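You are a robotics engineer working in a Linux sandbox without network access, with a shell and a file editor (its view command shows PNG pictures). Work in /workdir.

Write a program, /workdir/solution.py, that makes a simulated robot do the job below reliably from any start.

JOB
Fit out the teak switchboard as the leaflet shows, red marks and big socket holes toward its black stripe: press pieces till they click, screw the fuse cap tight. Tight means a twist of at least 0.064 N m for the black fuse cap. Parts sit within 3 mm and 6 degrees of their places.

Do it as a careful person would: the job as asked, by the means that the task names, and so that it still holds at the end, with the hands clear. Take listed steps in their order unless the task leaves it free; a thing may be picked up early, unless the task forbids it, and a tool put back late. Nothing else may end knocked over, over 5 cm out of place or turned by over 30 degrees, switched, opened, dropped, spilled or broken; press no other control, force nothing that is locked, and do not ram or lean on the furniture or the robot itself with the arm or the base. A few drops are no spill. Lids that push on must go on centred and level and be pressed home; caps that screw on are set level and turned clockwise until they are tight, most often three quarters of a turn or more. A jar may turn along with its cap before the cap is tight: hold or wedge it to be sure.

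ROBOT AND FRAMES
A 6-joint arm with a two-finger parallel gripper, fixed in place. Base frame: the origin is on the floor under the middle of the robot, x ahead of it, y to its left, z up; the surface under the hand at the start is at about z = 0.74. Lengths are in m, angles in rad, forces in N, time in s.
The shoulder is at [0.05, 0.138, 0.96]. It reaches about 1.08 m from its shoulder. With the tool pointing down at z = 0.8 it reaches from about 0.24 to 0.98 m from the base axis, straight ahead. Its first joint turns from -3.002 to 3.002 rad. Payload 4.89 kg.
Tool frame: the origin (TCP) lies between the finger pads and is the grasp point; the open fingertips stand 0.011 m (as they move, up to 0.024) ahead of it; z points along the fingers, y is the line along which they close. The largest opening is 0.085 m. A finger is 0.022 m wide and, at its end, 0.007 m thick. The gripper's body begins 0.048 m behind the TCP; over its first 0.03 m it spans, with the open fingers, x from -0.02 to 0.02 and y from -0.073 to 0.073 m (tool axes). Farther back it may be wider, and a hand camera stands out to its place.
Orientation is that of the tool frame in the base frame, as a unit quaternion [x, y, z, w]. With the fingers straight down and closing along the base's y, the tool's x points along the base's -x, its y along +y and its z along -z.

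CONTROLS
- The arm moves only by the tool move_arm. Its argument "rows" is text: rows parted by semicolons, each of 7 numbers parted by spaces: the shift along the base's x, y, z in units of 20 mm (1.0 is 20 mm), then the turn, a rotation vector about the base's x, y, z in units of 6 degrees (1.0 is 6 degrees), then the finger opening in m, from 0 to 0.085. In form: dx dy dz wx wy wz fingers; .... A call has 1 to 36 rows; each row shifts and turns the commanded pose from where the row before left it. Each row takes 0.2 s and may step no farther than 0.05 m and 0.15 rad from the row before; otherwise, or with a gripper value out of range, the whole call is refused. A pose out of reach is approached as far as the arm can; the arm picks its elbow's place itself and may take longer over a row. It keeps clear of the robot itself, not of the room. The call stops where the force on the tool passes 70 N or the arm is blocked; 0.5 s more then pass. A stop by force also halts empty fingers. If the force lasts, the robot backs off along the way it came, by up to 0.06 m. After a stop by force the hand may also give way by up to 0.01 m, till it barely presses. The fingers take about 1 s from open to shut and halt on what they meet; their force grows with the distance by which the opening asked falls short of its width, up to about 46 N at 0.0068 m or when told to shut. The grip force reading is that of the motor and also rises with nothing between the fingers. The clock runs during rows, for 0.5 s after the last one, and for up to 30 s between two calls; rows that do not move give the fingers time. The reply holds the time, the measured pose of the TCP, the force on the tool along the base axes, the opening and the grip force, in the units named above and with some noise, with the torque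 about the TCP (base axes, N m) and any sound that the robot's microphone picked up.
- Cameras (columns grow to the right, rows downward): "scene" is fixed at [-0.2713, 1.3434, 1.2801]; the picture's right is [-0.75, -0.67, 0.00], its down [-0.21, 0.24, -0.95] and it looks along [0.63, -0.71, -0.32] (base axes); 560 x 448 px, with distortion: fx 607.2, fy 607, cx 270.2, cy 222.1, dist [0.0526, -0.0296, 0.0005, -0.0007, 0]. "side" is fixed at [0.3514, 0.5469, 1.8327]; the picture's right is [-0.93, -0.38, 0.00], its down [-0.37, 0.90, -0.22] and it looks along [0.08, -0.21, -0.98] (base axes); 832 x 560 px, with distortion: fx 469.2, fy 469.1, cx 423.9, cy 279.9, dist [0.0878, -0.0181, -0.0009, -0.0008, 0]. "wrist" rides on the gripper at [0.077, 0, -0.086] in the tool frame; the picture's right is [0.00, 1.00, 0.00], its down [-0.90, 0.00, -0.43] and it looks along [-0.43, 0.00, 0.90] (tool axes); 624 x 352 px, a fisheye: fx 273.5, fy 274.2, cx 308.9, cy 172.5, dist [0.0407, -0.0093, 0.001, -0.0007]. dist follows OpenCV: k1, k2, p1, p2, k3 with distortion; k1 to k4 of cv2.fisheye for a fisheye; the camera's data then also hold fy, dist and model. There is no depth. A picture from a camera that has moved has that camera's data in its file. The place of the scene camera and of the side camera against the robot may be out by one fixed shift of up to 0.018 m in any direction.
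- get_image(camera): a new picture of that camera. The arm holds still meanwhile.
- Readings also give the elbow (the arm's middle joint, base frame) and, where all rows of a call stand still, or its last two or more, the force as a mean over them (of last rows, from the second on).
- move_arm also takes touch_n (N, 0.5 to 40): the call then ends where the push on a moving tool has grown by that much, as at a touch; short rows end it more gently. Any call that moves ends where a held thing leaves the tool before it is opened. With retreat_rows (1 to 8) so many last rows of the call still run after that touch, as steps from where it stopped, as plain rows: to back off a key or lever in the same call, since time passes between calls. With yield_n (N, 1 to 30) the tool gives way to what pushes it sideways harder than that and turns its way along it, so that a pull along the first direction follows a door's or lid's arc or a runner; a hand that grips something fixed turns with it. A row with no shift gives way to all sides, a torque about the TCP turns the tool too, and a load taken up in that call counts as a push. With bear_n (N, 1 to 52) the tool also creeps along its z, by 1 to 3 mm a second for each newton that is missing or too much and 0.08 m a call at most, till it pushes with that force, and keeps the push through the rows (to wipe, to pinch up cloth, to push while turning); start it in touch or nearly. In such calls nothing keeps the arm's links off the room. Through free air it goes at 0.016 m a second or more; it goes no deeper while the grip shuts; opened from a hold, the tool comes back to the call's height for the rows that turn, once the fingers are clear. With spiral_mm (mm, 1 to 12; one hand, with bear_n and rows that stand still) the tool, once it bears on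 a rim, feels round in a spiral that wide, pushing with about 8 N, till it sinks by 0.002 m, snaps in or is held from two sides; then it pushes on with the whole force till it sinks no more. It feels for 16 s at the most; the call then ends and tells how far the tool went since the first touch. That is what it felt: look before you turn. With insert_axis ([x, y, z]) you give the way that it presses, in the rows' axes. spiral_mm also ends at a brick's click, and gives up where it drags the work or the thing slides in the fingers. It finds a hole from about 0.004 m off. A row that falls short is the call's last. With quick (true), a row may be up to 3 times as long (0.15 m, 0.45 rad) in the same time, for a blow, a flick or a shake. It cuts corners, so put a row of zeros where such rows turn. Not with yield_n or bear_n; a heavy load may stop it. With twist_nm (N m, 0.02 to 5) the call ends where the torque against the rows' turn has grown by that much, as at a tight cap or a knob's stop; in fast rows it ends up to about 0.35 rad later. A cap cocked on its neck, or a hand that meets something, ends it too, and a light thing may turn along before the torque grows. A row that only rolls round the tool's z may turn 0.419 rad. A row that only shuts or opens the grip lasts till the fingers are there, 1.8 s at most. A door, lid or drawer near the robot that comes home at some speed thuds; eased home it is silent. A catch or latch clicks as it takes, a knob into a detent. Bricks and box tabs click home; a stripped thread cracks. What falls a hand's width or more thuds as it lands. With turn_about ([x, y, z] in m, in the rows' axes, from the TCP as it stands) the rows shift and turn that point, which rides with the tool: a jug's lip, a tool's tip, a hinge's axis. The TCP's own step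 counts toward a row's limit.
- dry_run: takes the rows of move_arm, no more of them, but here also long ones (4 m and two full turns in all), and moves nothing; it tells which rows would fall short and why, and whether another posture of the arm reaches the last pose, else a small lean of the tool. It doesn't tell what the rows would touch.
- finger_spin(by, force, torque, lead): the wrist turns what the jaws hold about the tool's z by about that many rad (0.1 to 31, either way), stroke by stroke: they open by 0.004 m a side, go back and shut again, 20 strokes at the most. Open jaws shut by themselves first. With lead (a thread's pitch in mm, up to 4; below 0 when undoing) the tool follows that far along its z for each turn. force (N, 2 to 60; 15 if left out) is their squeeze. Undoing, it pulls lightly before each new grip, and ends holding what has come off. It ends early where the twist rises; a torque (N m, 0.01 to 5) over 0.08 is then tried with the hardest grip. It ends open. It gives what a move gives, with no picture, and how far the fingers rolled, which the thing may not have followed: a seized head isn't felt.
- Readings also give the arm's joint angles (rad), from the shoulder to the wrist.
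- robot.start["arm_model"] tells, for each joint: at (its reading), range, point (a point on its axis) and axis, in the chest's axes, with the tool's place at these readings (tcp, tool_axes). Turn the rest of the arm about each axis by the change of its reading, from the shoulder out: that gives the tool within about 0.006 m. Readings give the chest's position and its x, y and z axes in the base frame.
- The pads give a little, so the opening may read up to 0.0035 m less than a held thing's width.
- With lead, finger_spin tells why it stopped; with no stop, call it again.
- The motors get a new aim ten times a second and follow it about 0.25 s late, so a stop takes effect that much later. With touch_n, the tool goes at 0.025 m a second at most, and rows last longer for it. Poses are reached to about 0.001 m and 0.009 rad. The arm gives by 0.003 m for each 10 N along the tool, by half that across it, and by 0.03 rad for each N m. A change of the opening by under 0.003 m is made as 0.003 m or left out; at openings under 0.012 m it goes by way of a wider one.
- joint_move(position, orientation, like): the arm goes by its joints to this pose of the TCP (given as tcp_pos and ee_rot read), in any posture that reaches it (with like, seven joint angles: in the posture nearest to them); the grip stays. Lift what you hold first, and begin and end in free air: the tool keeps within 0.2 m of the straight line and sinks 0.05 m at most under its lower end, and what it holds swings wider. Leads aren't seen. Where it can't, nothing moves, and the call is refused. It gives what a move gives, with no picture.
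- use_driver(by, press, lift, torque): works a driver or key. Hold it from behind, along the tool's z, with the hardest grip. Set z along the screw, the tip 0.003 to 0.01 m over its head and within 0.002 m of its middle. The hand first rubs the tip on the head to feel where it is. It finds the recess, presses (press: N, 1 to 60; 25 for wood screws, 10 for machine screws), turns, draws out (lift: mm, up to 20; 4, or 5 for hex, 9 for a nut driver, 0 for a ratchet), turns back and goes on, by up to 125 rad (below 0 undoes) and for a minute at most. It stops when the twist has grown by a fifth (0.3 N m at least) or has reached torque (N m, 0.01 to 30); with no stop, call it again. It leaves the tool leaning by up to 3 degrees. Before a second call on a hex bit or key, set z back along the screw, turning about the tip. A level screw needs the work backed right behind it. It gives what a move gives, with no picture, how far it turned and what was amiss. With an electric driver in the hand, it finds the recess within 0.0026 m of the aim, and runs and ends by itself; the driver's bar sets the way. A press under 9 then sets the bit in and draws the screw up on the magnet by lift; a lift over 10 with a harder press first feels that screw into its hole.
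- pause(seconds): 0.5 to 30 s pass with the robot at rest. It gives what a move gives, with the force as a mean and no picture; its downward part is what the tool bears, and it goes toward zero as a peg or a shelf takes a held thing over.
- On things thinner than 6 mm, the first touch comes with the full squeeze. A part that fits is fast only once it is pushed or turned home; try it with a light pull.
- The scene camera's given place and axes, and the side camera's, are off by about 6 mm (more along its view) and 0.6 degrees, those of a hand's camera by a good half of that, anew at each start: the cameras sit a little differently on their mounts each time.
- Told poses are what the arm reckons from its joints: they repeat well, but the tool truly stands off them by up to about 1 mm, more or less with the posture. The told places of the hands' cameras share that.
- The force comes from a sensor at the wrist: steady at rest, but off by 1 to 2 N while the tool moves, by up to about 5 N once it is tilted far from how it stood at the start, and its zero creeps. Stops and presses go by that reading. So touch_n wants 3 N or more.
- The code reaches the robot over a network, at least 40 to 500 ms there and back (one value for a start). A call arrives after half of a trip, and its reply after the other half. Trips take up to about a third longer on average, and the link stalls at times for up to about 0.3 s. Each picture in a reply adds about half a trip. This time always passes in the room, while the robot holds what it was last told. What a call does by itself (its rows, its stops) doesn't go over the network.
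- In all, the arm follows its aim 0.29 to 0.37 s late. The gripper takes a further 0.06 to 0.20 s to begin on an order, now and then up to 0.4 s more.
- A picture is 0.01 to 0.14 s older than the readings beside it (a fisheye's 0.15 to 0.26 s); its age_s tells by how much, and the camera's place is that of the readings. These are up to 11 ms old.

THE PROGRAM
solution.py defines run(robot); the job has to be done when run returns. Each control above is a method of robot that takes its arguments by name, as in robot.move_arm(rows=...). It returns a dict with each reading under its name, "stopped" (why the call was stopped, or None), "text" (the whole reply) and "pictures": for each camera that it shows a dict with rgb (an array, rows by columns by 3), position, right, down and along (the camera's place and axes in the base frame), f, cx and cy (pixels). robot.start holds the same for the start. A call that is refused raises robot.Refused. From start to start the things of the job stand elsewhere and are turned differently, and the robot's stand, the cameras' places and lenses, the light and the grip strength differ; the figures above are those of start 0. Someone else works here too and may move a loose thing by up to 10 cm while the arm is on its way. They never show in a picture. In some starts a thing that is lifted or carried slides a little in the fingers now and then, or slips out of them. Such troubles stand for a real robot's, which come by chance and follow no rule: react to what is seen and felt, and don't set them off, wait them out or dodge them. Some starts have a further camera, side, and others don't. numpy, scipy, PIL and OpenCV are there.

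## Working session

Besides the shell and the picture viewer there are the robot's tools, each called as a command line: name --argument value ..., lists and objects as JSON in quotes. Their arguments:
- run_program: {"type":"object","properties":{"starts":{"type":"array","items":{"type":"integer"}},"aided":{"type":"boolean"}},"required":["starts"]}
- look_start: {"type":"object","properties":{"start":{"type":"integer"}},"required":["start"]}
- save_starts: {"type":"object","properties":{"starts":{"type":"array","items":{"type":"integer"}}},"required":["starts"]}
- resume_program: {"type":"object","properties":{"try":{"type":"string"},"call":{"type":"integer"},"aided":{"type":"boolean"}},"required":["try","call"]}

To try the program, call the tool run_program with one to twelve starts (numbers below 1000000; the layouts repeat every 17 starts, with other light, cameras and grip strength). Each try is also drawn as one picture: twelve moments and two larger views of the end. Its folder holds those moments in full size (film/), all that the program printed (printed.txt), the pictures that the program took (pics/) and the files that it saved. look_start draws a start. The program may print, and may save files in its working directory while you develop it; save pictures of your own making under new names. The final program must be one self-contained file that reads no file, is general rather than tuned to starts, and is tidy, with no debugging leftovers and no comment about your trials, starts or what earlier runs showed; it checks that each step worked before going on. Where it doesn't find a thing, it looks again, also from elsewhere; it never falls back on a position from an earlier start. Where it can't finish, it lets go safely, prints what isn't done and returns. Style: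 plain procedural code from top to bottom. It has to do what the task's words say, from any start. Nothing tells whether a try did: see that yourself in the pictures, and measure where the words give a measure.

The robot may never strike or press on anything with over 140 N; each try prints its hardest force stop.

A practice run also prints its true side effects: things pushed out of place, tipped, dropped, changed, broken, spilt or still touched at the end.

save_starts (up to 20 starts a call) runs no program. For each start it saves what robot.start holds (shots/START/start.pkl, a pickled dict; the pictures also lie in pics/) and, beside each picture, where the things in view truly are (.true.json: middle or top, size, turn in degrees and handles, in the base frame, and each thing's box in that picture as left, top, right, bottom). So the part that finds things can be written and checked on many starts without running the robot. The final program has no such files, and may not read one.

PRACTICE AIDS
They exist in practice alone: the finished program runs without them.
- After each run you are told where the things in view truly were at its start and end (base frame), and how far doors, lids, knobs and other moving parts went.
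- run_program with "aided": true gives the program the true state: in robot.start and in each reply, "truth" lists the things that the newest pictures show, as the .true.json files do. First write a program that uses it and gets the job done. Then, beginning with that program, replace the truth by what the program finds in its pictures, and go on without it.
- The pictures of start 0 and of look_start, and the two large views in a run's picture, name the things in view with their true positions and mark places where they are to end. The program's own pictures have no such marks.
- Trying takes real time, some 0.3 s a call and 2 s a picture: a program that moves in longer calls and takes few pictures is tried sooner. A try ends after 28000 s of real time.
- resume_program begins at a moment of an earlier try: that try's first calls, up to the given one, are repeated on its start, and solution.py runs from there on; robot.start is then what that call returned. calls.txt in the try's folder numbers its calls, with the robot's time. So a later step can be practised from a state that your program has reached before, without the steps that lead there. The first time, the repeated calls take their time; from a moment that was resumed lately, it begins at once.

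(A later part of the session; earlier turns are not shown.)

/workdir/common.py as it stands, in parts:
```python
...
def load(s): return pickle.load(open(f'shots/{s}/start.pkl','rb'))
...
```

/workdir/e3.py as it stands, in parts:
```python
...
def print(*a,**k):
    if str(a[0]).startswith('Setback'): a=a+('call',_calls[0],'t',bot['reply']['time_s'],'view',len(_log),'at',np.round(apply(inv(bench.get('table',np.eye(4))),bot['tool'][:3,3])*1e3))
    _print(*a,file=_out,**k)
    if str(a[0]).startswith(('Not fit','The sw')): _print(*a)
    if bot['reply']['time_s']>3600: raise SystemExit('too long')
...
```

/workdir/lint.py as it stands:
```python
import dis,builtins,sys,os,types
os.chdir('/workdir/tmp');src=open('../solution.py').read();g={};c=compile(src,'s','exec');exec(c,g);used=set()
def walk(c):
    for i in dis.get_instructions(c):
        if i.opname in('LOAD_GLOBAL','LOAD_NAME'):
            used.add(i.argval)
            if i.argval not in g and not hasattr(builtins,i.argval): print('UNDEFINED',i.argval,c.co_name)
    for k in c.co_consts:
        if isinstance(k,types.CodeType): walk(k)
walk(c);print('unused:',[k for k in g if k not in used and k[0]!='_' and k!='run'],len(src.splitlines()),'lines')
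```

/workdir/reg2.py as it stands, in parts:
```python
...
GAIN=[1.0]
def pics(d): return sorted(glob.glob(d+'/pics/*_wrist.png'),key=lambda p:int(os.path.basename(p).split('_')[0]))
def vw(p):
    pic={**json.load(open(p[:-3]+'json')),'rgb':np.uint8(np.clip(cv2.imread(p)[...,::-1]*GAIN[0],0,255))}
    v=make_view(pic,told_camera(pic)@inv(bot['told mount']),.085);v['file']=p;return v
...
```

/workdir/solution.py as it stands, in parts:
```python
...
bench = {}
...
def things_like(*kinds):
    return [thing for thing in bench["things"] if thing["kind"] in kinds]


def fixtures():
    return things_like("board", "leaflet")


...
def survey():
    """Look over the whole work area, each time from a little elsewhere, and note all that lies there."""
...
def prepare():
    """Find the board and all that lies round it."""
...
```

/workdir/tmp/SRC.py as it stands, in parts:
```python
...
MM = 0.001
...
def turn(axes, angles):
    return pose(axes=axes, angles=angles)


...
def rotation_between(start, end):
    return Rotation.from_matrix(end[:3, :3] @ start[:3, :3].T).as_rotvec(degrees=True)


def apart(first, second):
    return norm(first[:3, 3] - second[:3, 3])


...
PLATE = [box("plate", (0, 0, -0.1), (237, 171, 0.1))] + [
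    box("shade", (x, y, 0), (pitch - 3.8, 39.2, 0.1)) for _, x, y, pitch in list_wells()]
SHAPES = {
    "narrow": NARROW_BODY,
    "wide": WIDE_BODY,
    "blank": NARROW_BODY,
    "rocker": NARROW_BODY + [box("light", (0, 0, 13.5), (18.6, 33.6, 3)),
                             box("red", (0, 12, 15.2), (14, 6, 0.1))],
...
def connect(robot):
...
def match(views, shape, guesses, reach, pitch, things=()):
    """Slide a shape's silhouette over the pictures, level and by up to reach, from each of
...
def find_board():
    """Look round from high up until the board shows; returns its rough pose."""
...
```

```bash
cd /workdir && cat > reg5.py <<'E'
import sys;ARG=sys.argv;__name__='x';exec(open('reg2.py').read());__name__='__main__'
_r=refine;LOG=[]
def refine(*a,**k):
    r=_r(*a,**k);LOG.append(round(100*r[1]));return r
def two(d):
    b,m,F=pickle.load(open(f'tmp/prep_{d[-3:]}.pkl','rb'));out=[];P=[p for p in pics(d) if not p.endswith('000_wrist.png')];g_=globals()
    for g in map(float,ARG[1].split(',')):
        connect(R);GAIN[0]=g;it=iter(P);used=[]
        def nx(*a): used.append(vw(next(it)));return used[-1]
        g_['take_view']=nx;g_['move']=lambda *a:None
        try: p=find_board()
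        except RuntimeError: out.append('none');continue
        v=used[-1];sh=[round(100*match([v],SHAPES['board'],[p@turn('Z',f+a) for a in(-1,0,1)],.03,.002)[1]) for f in (0,180)]
        s1=round(100*match([used[-2]],SHAPES['board'],[p],.02,.004)[1])
        out.append((len(used),round(norm(rotation_between(p,b['board']))),round(1e3*apart(p,b['board'])),s1,sh))
    return d[-3:],*out
with Pool(2) as p:
    for r in p.imap(two,[d for a in ARG[2:] for d in sorted(glob.glob(f'runs/{a}*'))]): print(*r)
E
python reg5.py 0.8,1,1.2 024 025
```

```text
300 (2, 0, 6, 90, [94, 81]) (2, 0, 6, 89, [91, 78]) (2, 0, 6, 89, [88, 75])
301 (2, 0, 5, 83, [90, 78]) (2, 0, 5, 83, [87, 76]) (2, 0, 5, 83, [87, 76])
302 (2, 0, 4, 86, [90, 77]) (2, 0, 4, 85, [86, 74]) (2, 0, 4, 84, [85, 73])
303 (2, 0, 2, 81, [84, 80]) (2, 0, 2, 80, [83, 79]) (2, 0, 2, 78, [80, 77])
304 (2, 1, 8, 81, [82, 72]) (2, 1, 8, 81, [81, 72]) (2, 1, 8, 81, [81, 72])
305 (2, 0, 1, 82, [84, 72]) (2, 0, 1, 80, [82, 70]) (2, 0, 1, 78, [80, 68])
306 (2, 1, 3, 80, [90, 77]) (2, 1, 3, 78, [86, 74]) (2, 1, 3, 77, [85, 73])
307 (2, 0, 1, 92, [93, 80]) (2, 0, 1, 91, [89, 77]) (2, 0, 1, 91, [87, 75])
308 (2, 0, 1, 89, [77, 75]) (2, 0, 1, 88, [76, 73]) (2, 0, 1, 87, [75, 73])
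309 (2, 0, 2, 82, [86, 73]) (2, 0, 1, 82, [83, 72]) (2, 0, 1, 82, [83, 72])
310 (4, 0, 8, 77, [79, 66]) (4, 0, 8, 74, [76, 63]) (4, 0, 8, 70, [73, 60])
311 (2, 0, 4, 89, [93, 81]) (2, 0, 4, 87, [91, 78]) (2, 0, 4, 86, [89, 76])
312 (2, 1, 4, 87, [84, 80]) (2, 1, 4, 86, [83, 79]) (2, 1, 4, 85, [82, 78])
313 (2, 0, 9, 83, [78, 70]) (2, 0, 9, 83, [76, 68]) (2, 0, 9, 82, [76, 67])
314 (2, 0, 6, 85, [83, 69]) (2, 0, 6, 84, [82, 68]) (2, 0, 6, 84, [82, 68])
315 (2, 0, 7, 84, [84, 72]) (2, 0, 7, 83, [83, 71]) (2, 0, 7, 83, [83, 70])
316 (4, 0, 2, 65, [81, 70]) (4, 0, 2, 59, [79, 68]) (4, 0, 2, 55, [76, 65])
317 (2, 0, 2, 81, [93, 79]) (2, 0, 2, 79, [89, 76]) (2, 0, 2, 78, [87, 74])
318 (2, 0, 3, 90, [92, 78]) (2, 0, 3, 89, [89, 76]) (2, 0, 3, 88, [88, 75])
319 (2, 0, 1, 64, [73, 71]) (2, 0, 1, 63, [73, 71]) (2, 0, 1, 63, [73, 71])
320 (2, 0, 6, 87, [90, 77]) (2, 0, 6, 86, [89, 76]) (2, 0, 6, 86, [88, 76])
321 (2, 0, 3, 84, [73, 71]) (2, 0, 3, 83, [71, 70]) (2, 180, 3, 77, [68, 69])
```

```bash
cd /workdir && cat > reg6.py <<'E'
import sys;ARG=sys.argv;__name__='x';exec(open('reg2.py').read());__name__='__main__'
def two(d):
    b,m,F=pickle.load(open(f'tmp/prep_{d[-3:]}.pkl','rb'));out=[];P=[p for p in pics(d) if not p.endswith('000_wrist.png')];g_=globals()
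    connect(R);it=iter(P);used=[]
    def nx(*a): used.append(vw(next(it)));return used[-1]
    g_['take_view']=nx;g_['move']=lambda *a:None
    p=find_board();V=[used[-1]]+[vw(f) for f in P[len(used):P.index(F[0])-3]]
    sh=[];su=[]
    for v in V:
        M=[match([v],SHAPES['board'],[p@turn('Z',f)],.014,MM) for f in (0,180)]
        sh.append([x[1] for x in M]);su.append([refine([v],PLATE,x[2],(5,5,5,1,1,2),reaches=(3,3,2,2,1.5))[1] for x in M])
    sh,su=np.array(sh)*100,np.array(su)*100
    return d[-3:],'share',np.int_(sh[:,0]-sh[:,1]),'support',np.int_(su[:,0]-su[:,1]),round(su[1:,0].min())
with Pool(2) as p:
    for r in p.imap(two,[d for a in ARG[1:] for d in sorted(glob.glob(f'runs/{a}*'))]): print(*r)
ims=[cv2.imread([p for p in pics(glob.glob(f'runs/02[45]_start{s}')[0]) if '000_' not in p][1])[60:290,170:450] for s in (321,319,308,300)]
cv2.imwrite('tmp/flip.png',cv2.resize(np.hstack(ims),None,fx=1.3,fy=1.3))
E
python reg6.py 024 025
```

```text
300 share [12 11 10 10 10  8 10 12 10] support [10 10 12 11 10 11 10 10 11] 96
301 share [12 12 10 11 10  2  9 12 10] support [10 11 11 12 11 11  9 12 11] 95
302 share [12 10 10  9 10  8  8 13 11] support [10 11 11 12 10 11  9 10 11] 97
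303 share [ 4 10  9  9  9  9  7  7 11  8] support [ 7 10 11 11 11 11 11  9 12 12] 94
304 share [10 10  6  7 10  1  5  8  9] support [10 11 45 11 -9  3 32  5 12] 43
305 share [11  9  9  8  8  8  6 10  8] support [10 11 11 12 10 10 11 12 12] 95
306 share [12  9 11  9  9  8  8 12  8] support [11 11 12 11 11 11 11 12 11] 97
307 share [12 11  9 10 10  9 10 11 10] support [ 9 10 11 11 11 11  8 11 11] 97
308 share [ 3 12 11 10  9 10  8  8 11  9] support [ 6 10 11 12 11 11 11  9 11 12] 96
309 share [12  7  5  5  8  9  5 10  6] support [10 11 11 10  9 11  9 10 12] 97
310 share [12 10  9 10 13  9 10] support [11 12  4 12 11 10 10] 98
311 share [11 11 11 10 10  8  9 12 10] support [10 11 11 12 12 12  9 12 12] 96
312 share [ 3 12 10 10  8  8  6  8 11  9] support [ 7 10 11 11 11 11 11 11 11 12] 94
313 share [ 8 11  9  9  6  3  7  8  9] support [11 11 38 12 10 50 43 44 11] 92
314 share [14 10 10 10  9  2  7 12  9] support [ 10   9  11  11  42 -10  14  11  11] 46
315 share [13 10 11 10  9  8  9 13 10] support [10 11 11 11 12 10 11 12 12] 96
316 share [10  8  9  7  8 11 10] support [11 11 10 10  8 11 11] 96
317 share [13 12 10 10 10  8 10 12 10] support [11 10 11 11 10 11 10 11 11] 96
318 share [13 12 11 10 11  5 10 13 10] support [10 10 11 11 10 11  9 12 11] 98
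319 share [ 0 13 12 10 10 11 10  9 13 10] support [ 7 10 11 11 11 10 11  9 11 12] 97
320 share [11 11 10 10 11  9 10 12 11] support [ 9 10 12 11  9 11  9 12 11] 97
321 share [ 1 11 11  9 10 13  8  9 12 12] support [ 7 10 11 11 12  9 10  8 11 12] 97
```

View /workdir/tmp/flip.png

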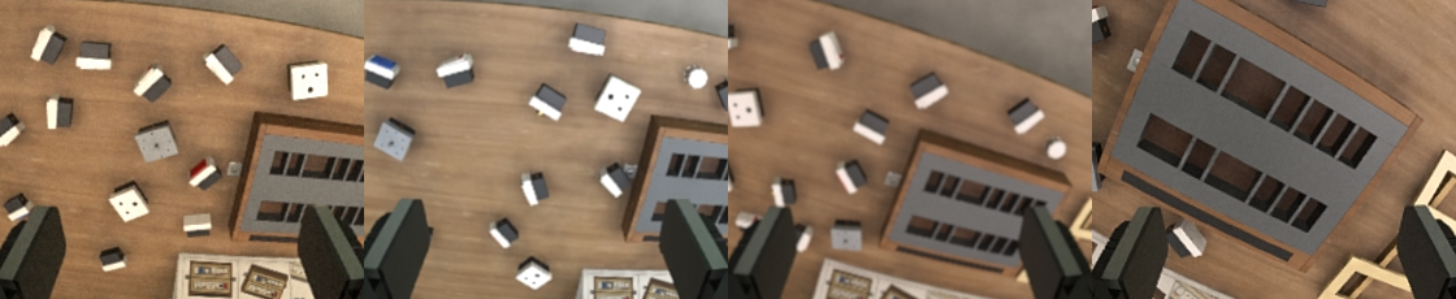

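```bash
cd /workdir && for s in 025_start321 025_start319 024_start308 024_start303 025_start312 024_start300; do echo $s $(ls runs/$s/pics | grep png | head -7) '|' $(head -5 runs/$s/calls.txt | awk '{print $1,$4}' | tr '\n' ' '); done
```

```text
025_start321 000_scene.png 000_side.png 000_wrist.png 003_wrist.png 006_wrist.png 008_wrist.png 011_wrist.png | 1 move_arm 2 move_arm 3 get_image 4 move_arm 5 get_image
025_start319 000_scene.png 000_side.png 000_wrist.png 003_wrist.png 006_wrist.png 008_wrist.png 011_wrist.png | 1 move_arm 2 move_arm 3 get_image 4 move_arm 5 get_image
024_start308 000_scene.png 000_side.png 000_wrist.png 003_wrist.png 006_wrist.png 008_wrist.png 011_wrist.png | 1 move_arm 2 move_arm 3 get_image 4 move_arm 5 get_image
024_start303 000_scene.png 000_side.png 000_wrist.png 003_wrist.png 006_wrist.png 008_wrist.png 010_wrist.png | 1 move_arm 2 move_arm 3 get_image 4 move_arm 5 get_image
025_start312 000_scene.png 000_side.png 000_wrist.png 003_wrist.png 006_wrist.png 008_wrist.png 011_wrist.png | 1 move_arm 2 move_arm 3 get_image 4 move_arm 5 get_image
024_start300 000_scene.png 000_side.png 000_wrist.png 003_wrist.png 006_wrist.png 008_wrist.png 011_wrist.png | 1 move_arm 2 move_arm 3 get_image 4 move_arm 5 get_image
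```

```bash
cd /workdir && python - <<'E'
import json
for s in '025_start321 025_start319 024_start308 024_start303 025_start312 024_start300'.split():
    J=[json.load(open(f'runs/{s}/pics/{n}_wrist.json')) for n in('003','006','008')]
    print(s,[round((j['position'][2]-.785)/-j['along'][2],2) for j in J])
E
```

```text
025_start321 [0.48, 0.48, 0.33]
025_start319 [0.48, 0.48, 0.33]
024_start308 [0.48, 0.48, 0.33]
024_start303 [0.48, 0.48, 0.33]
025_start312 [0.48, 0.48, 0.33]
024_start300 [0.48, 0.33, 0.24]
```

```bash
cd /workdir && cat build.sh && cat > e9.py <<'E'


def run(robot):
    connect(robot)
    prepare()
    for _ in range(2):
        print(bench["surveys"], [len(things_like(k)) for k in ('narrow', 'wide', 'frame', 'knob', 'cap', 'block', 'leaflet')])
        if bench["surveys"] == 1:
            bench["things"] = fixtures()
            survey()
E
cat src/[0-9]*.py e9.py > solution.py; tail -3 solution.py
```

```text
cd /workdir
if [ $# -eq 0 ]; then cat src/[0-9]*.py | grep -vE '^ *print\("[a-z]+", ' > solution.py; else cat src/[0-9]*.py "$@" > solution.py; fi
python3 lint.py
        if bench["surveys"] == 1:
            bench["things"] = fixtures()
            survey()
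```

run_program --starts '[314,316,320]' --aided true

```text
start 314: the program ran to its end; ended at 122 s after 78 calls; force stops 0; side effects: none; picture: runs/026_start314/film.png
truly, at the start (base frame, m): cartridge fuse middle [0.47, 0.58, 0.756], turned -90.0 degrees; socket module middle [0.428, 0.017, 0.756], turned 56.0 degrees; socket module middle [0.434, 0.324, 0.756], turned 82.0 degrees; rocker switch module middle [0.51, -0.052, 0.752], turned -136.0 degrees; rocker switch module middle [0.54, 0.128, 0.752], turned 53.0 degrees; rocker switch module middle [0.808, -0.101, 0.752], turned -161.0 degrees; rocker switch module middle [0.71, -0.189, 0.752], turned -114.0 degrees; rocker switch module middle [0.619, -0.078, 0.752], turned -103.0 degrees; rocker switch module middle [0.451, -0.188, 0.752], turned 113.0 degrees; fan regulator middle [0.431, 0.205, 0.761], turned -31.0 degrees; blue bell push middle [0.416, -0.064, 0.752], turned 52.0 degrees; blank module middle [0.646, 0.048, 0.752], turned 56.0 degrees; red pilot lamp middle [0.59, -0.148, 0.752], turned -180.0 degrees; fuse holder middle [0.699, 0.115, 0.752], turned 9.0 degrees; beige cover frame middle [0.771, 0.631, 0.752], turned -76.0 degrees; beige cover frame middle [0.576, 0.621, 0.757], turned -85.0 degrees
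truly, at the end (base frame, m): cartridge fuse middle [0.47, 0.58, 0.756], turned -90.0 degrees; socket module middle [0.428, 0.017, 0.756], turned 56.0 degrees; socket module middle [0.434, 0.324, 0.756], turned 82.0 degrees; rocker switch module middle [0.51, -0.052, 0.752], turned -136.0 degrees; rocker switch module middle [0.54, 0.128, 0.752], turned 53.0 degrees; rocker switch module middle [0.808, -0.101, 0.752], turned -161.0 degrees; rocker switch module middle [0.71, -0.189, 0.752], turned -114.0 degrees; rocker switch module middle [0.619, -0.078, 0.752], turned -103.0 degrees; rocker switch module middle [0.451, -0.188, 0.752], turned 113.0 degrees; fan regulator middle [0.431, 0.205, 0.761], turned -31.0 degrees; blue bell push middle [0.416, -0.064, 0.752], turned 52.0 degrees; blank module middle [0.646, 0.048, 0.752], turned 56.0 degrees; red pilot lamp middle [0.59, -0.148, 0.752], turned -180.0 degrees; fuse holder middle [0.699, 0.115, 0.752], turned 9.0 degrees; beige cover frame middle [0.771, 0.631, 0.752], turned -76.0 degrees; beige cover frame middle [0.576, 0.621, 0.757], turned -85.0 degrees
1 [10, 3, 2, 1, 1, 1, 1]
2 [10, 3, 2, 1, 1, 1, 1]

start 316: the program ran to its end; ended at 139 s after 78 calls; force stops 0; side effects: none; picture: runs/026_start316/film.png
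truly, at the start (base frame, m): cartridge fuse middle [0.849, 0.042, 0.756], turned -135.0 degrees; socket module middle [0.571, -0.544, 0.756], turned 41.0 degrees; socket module middle [0.423, -0.419, 0.756], turned 136.0 degrees; rocker switch module middle [0.381, -0.463, 0.752], turned 20.0 degrees; rocker switch module middle [0.475, -0.237, 0.752], turned -62.0 degrees; rocker switch module middle [0.84, -0.362, 0.752], turned -2.0 degrees; rocker switch module middle [0.262, -0.482, 0.752], turned 99.0 degrees; rocker switch module middle [0.598, -0.177, 0.752], turned 139.0 degrees; rocker switch module middle [0.604, -0.446, 0.752], turned 91.0 degrees; fan regulator middle [0.716, -0.484, 0.761], turned 140.0 degrees; blue bell push middle [0.429, -0.32, 0.752], turned -48.0 degrees; blank module middle [0.521, -0.347, 0.752], turned -50.0 degrees; red pilot lamp middle [0.67, -0.381, 0.752], turned -177.0 degrees; fuse holder middle [0.502, -0.449, 0.752], turned -26.0 degrees; beige cover frame middle [1.055, -0.095, 0.757], turned -135.0 degrees; beige cover frame middle [0.965, -0.004, 0.757], turned -137.0 degrees
truly, at the end (base frame, m): cartridge fuse middle [0.849, 0.042, 0.756], turned -135.0 degrees; socket module middle [0.571, -0.544, 0.756], turned 41.0 degrees; socket module middle [0.423, -0.419, 0.756], turned 136.0 degrees; rocker switch module middle [0.381, -0.463, 0.752], turned 20.0 degrees; rocker switch module middle [0.475, -0.237, 0.752], turned -62.0 degrees; rocker switch module middle [0.84, -0.362, 0.752], turned -2.0 degrees; rocker switch module middle [0.262, -0.482, 0.752], turned 99.0 degrees; rocker switch module middle [0.598, -0.177, 0.752], turned 139.0 degrees; rocker switch module middle [0.604, -0.446, 0.752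], turned 91.0 degrees; fan regulator middle [0.716, -0.484, 0.761], turned 140.0 degrees; blue bell push middle [0.429, -0.32, 0.752], turned -48.0 degrees; blank module middle [0.521, -0.347, 0.752], turned -50.0 degrees; red pilot lamp middle [0.67, -0.381, 0.752], turned -177.0 degrees; fuse holder middle [0.502, -0.449, 0.752], turned -26.0 degrees; beige cover frame middle [1.055, -0.095, 0.757], turned -135.0 degrees; beige cover frame middle [0.965, -0.004, 0.757], turned -137.0 degrees
1 [10, 3, 2, 1, 1, 1, 1]
2 [10, 3, 2, 1, 1, 1, 1]

start 320: the program ran to its end; ended at 116 s after 78 calls; force stops 0; side effects: none; picture: runs/026_start320/film.png
truly, at the start (base frame, m): cartridge fuse middle [0.52, 0.58, 0.756], turned -90.0 degrees; socket module middle [0.489, -0.196, 0.756], turned -62.0 degrees; socket module middle [0.492, 0.256, 0.756], turned -93.0 degrees; rocker switch module middle [0.604, 0.043, 0.752], turned -64.0 degrees; rocker switch module middle [0.456, 0.143, 0.752], turned 0.0 degrees; rocker switch module middle [0.467, 0.35, 0.752], turned 144.0 degrees; rocker switch module middle [0.748, 0.072, 0.752], turned -15.0 degrees; rocker switch module middle [0.522, 0.041, 0.752], turned -111.0 degrees; rocker switch module middle [0.87, -0.062, 0.752], turned 13.0 degrees; fan regulator middle [0.779, -0.181, 0.761], turned 146.0 degrees; blue bell push middle [0.753, 0.002, 0.752], turned -176.0 degrees; blank module middle [0.6, -0.184, 0.752], turned 162.0 degrees; red pilot lamp middle [0.463, -0.102, 0.752], turned -166.0 degrees; fuse holder middle [0.853, 0.074, 0.752], turned 10.0 degrees; beige cover frame middle [0.781, 0.582, 0.757], turned -96.0 degrees; beige cover frame middle [0.639, 0.626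, 0.757], turned -89.0 degrees
truly, at the end (base frame, m): cartridge fuse middle [0.52, 0.58, 0.756], turned -90.0 degrees; socket module middle [0.489, -0.196, 0.756], turned -62.0 degrees; socket module middle [0.492, 0.256, 0.756], turned -93.0 degrees; rocker switch module middle [0.604, 0.043, 0.752], turned -64.0 degrees; rocker switch module middle [0.456, 0.143, 0.752], turned 0.0 degrees; rocker switch module middle [0.467, 0.35, 0.752], turned 144.0 degrees; rocker switch module middle [0.748, 0.072, 0.752], turned -15.0 degrees; rocker switch module middle [0.522, 0.041, 0.752], turned -111.0 degrees; rocker switch module middle [0.87, -0.062, 0.752], turned 13.0 degrees; fan regulator middle [0.779, -0.181, 0.761], turned 146.0 degrees; blue bell push middle [0.753, 0.002, 0.752], turned -176.0 degrees; blank module middle [0.6, -0.184, 0.752], turned 162.0 degrees; red pilot lamp middle [0.463, -0.102, 0.752], turned -166.0 degrees; fuse holder middle [0.853, 0.074, 0.752], turned 10.0 degrees; beige cover frame middle [0.781, 0.582, 0.757], turned -96.0 degrees; beige cover frame middle [0.639, 0.626, 0.757], turned -89.0 degrees
1 [10, 3, 2, 1, 1, 1, 1]
2 [10, 3, 2, 1, 1, 1, 1]
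```

```bash
cd /workdir && sh build.sh && python -c "import solution" && diff solution.py tmp/final_024.py | grep -c '^[<>]' && tail -4 solution.py && cp solution.py tmp/final_027.py
```

```text
unused: [] 1615 lines
17
    if steps:
        print("Not fitted: " + ", ".join(kind for kind, _ in steps) + ".")
    else:
        print("The switchboard is fitted out.")
```

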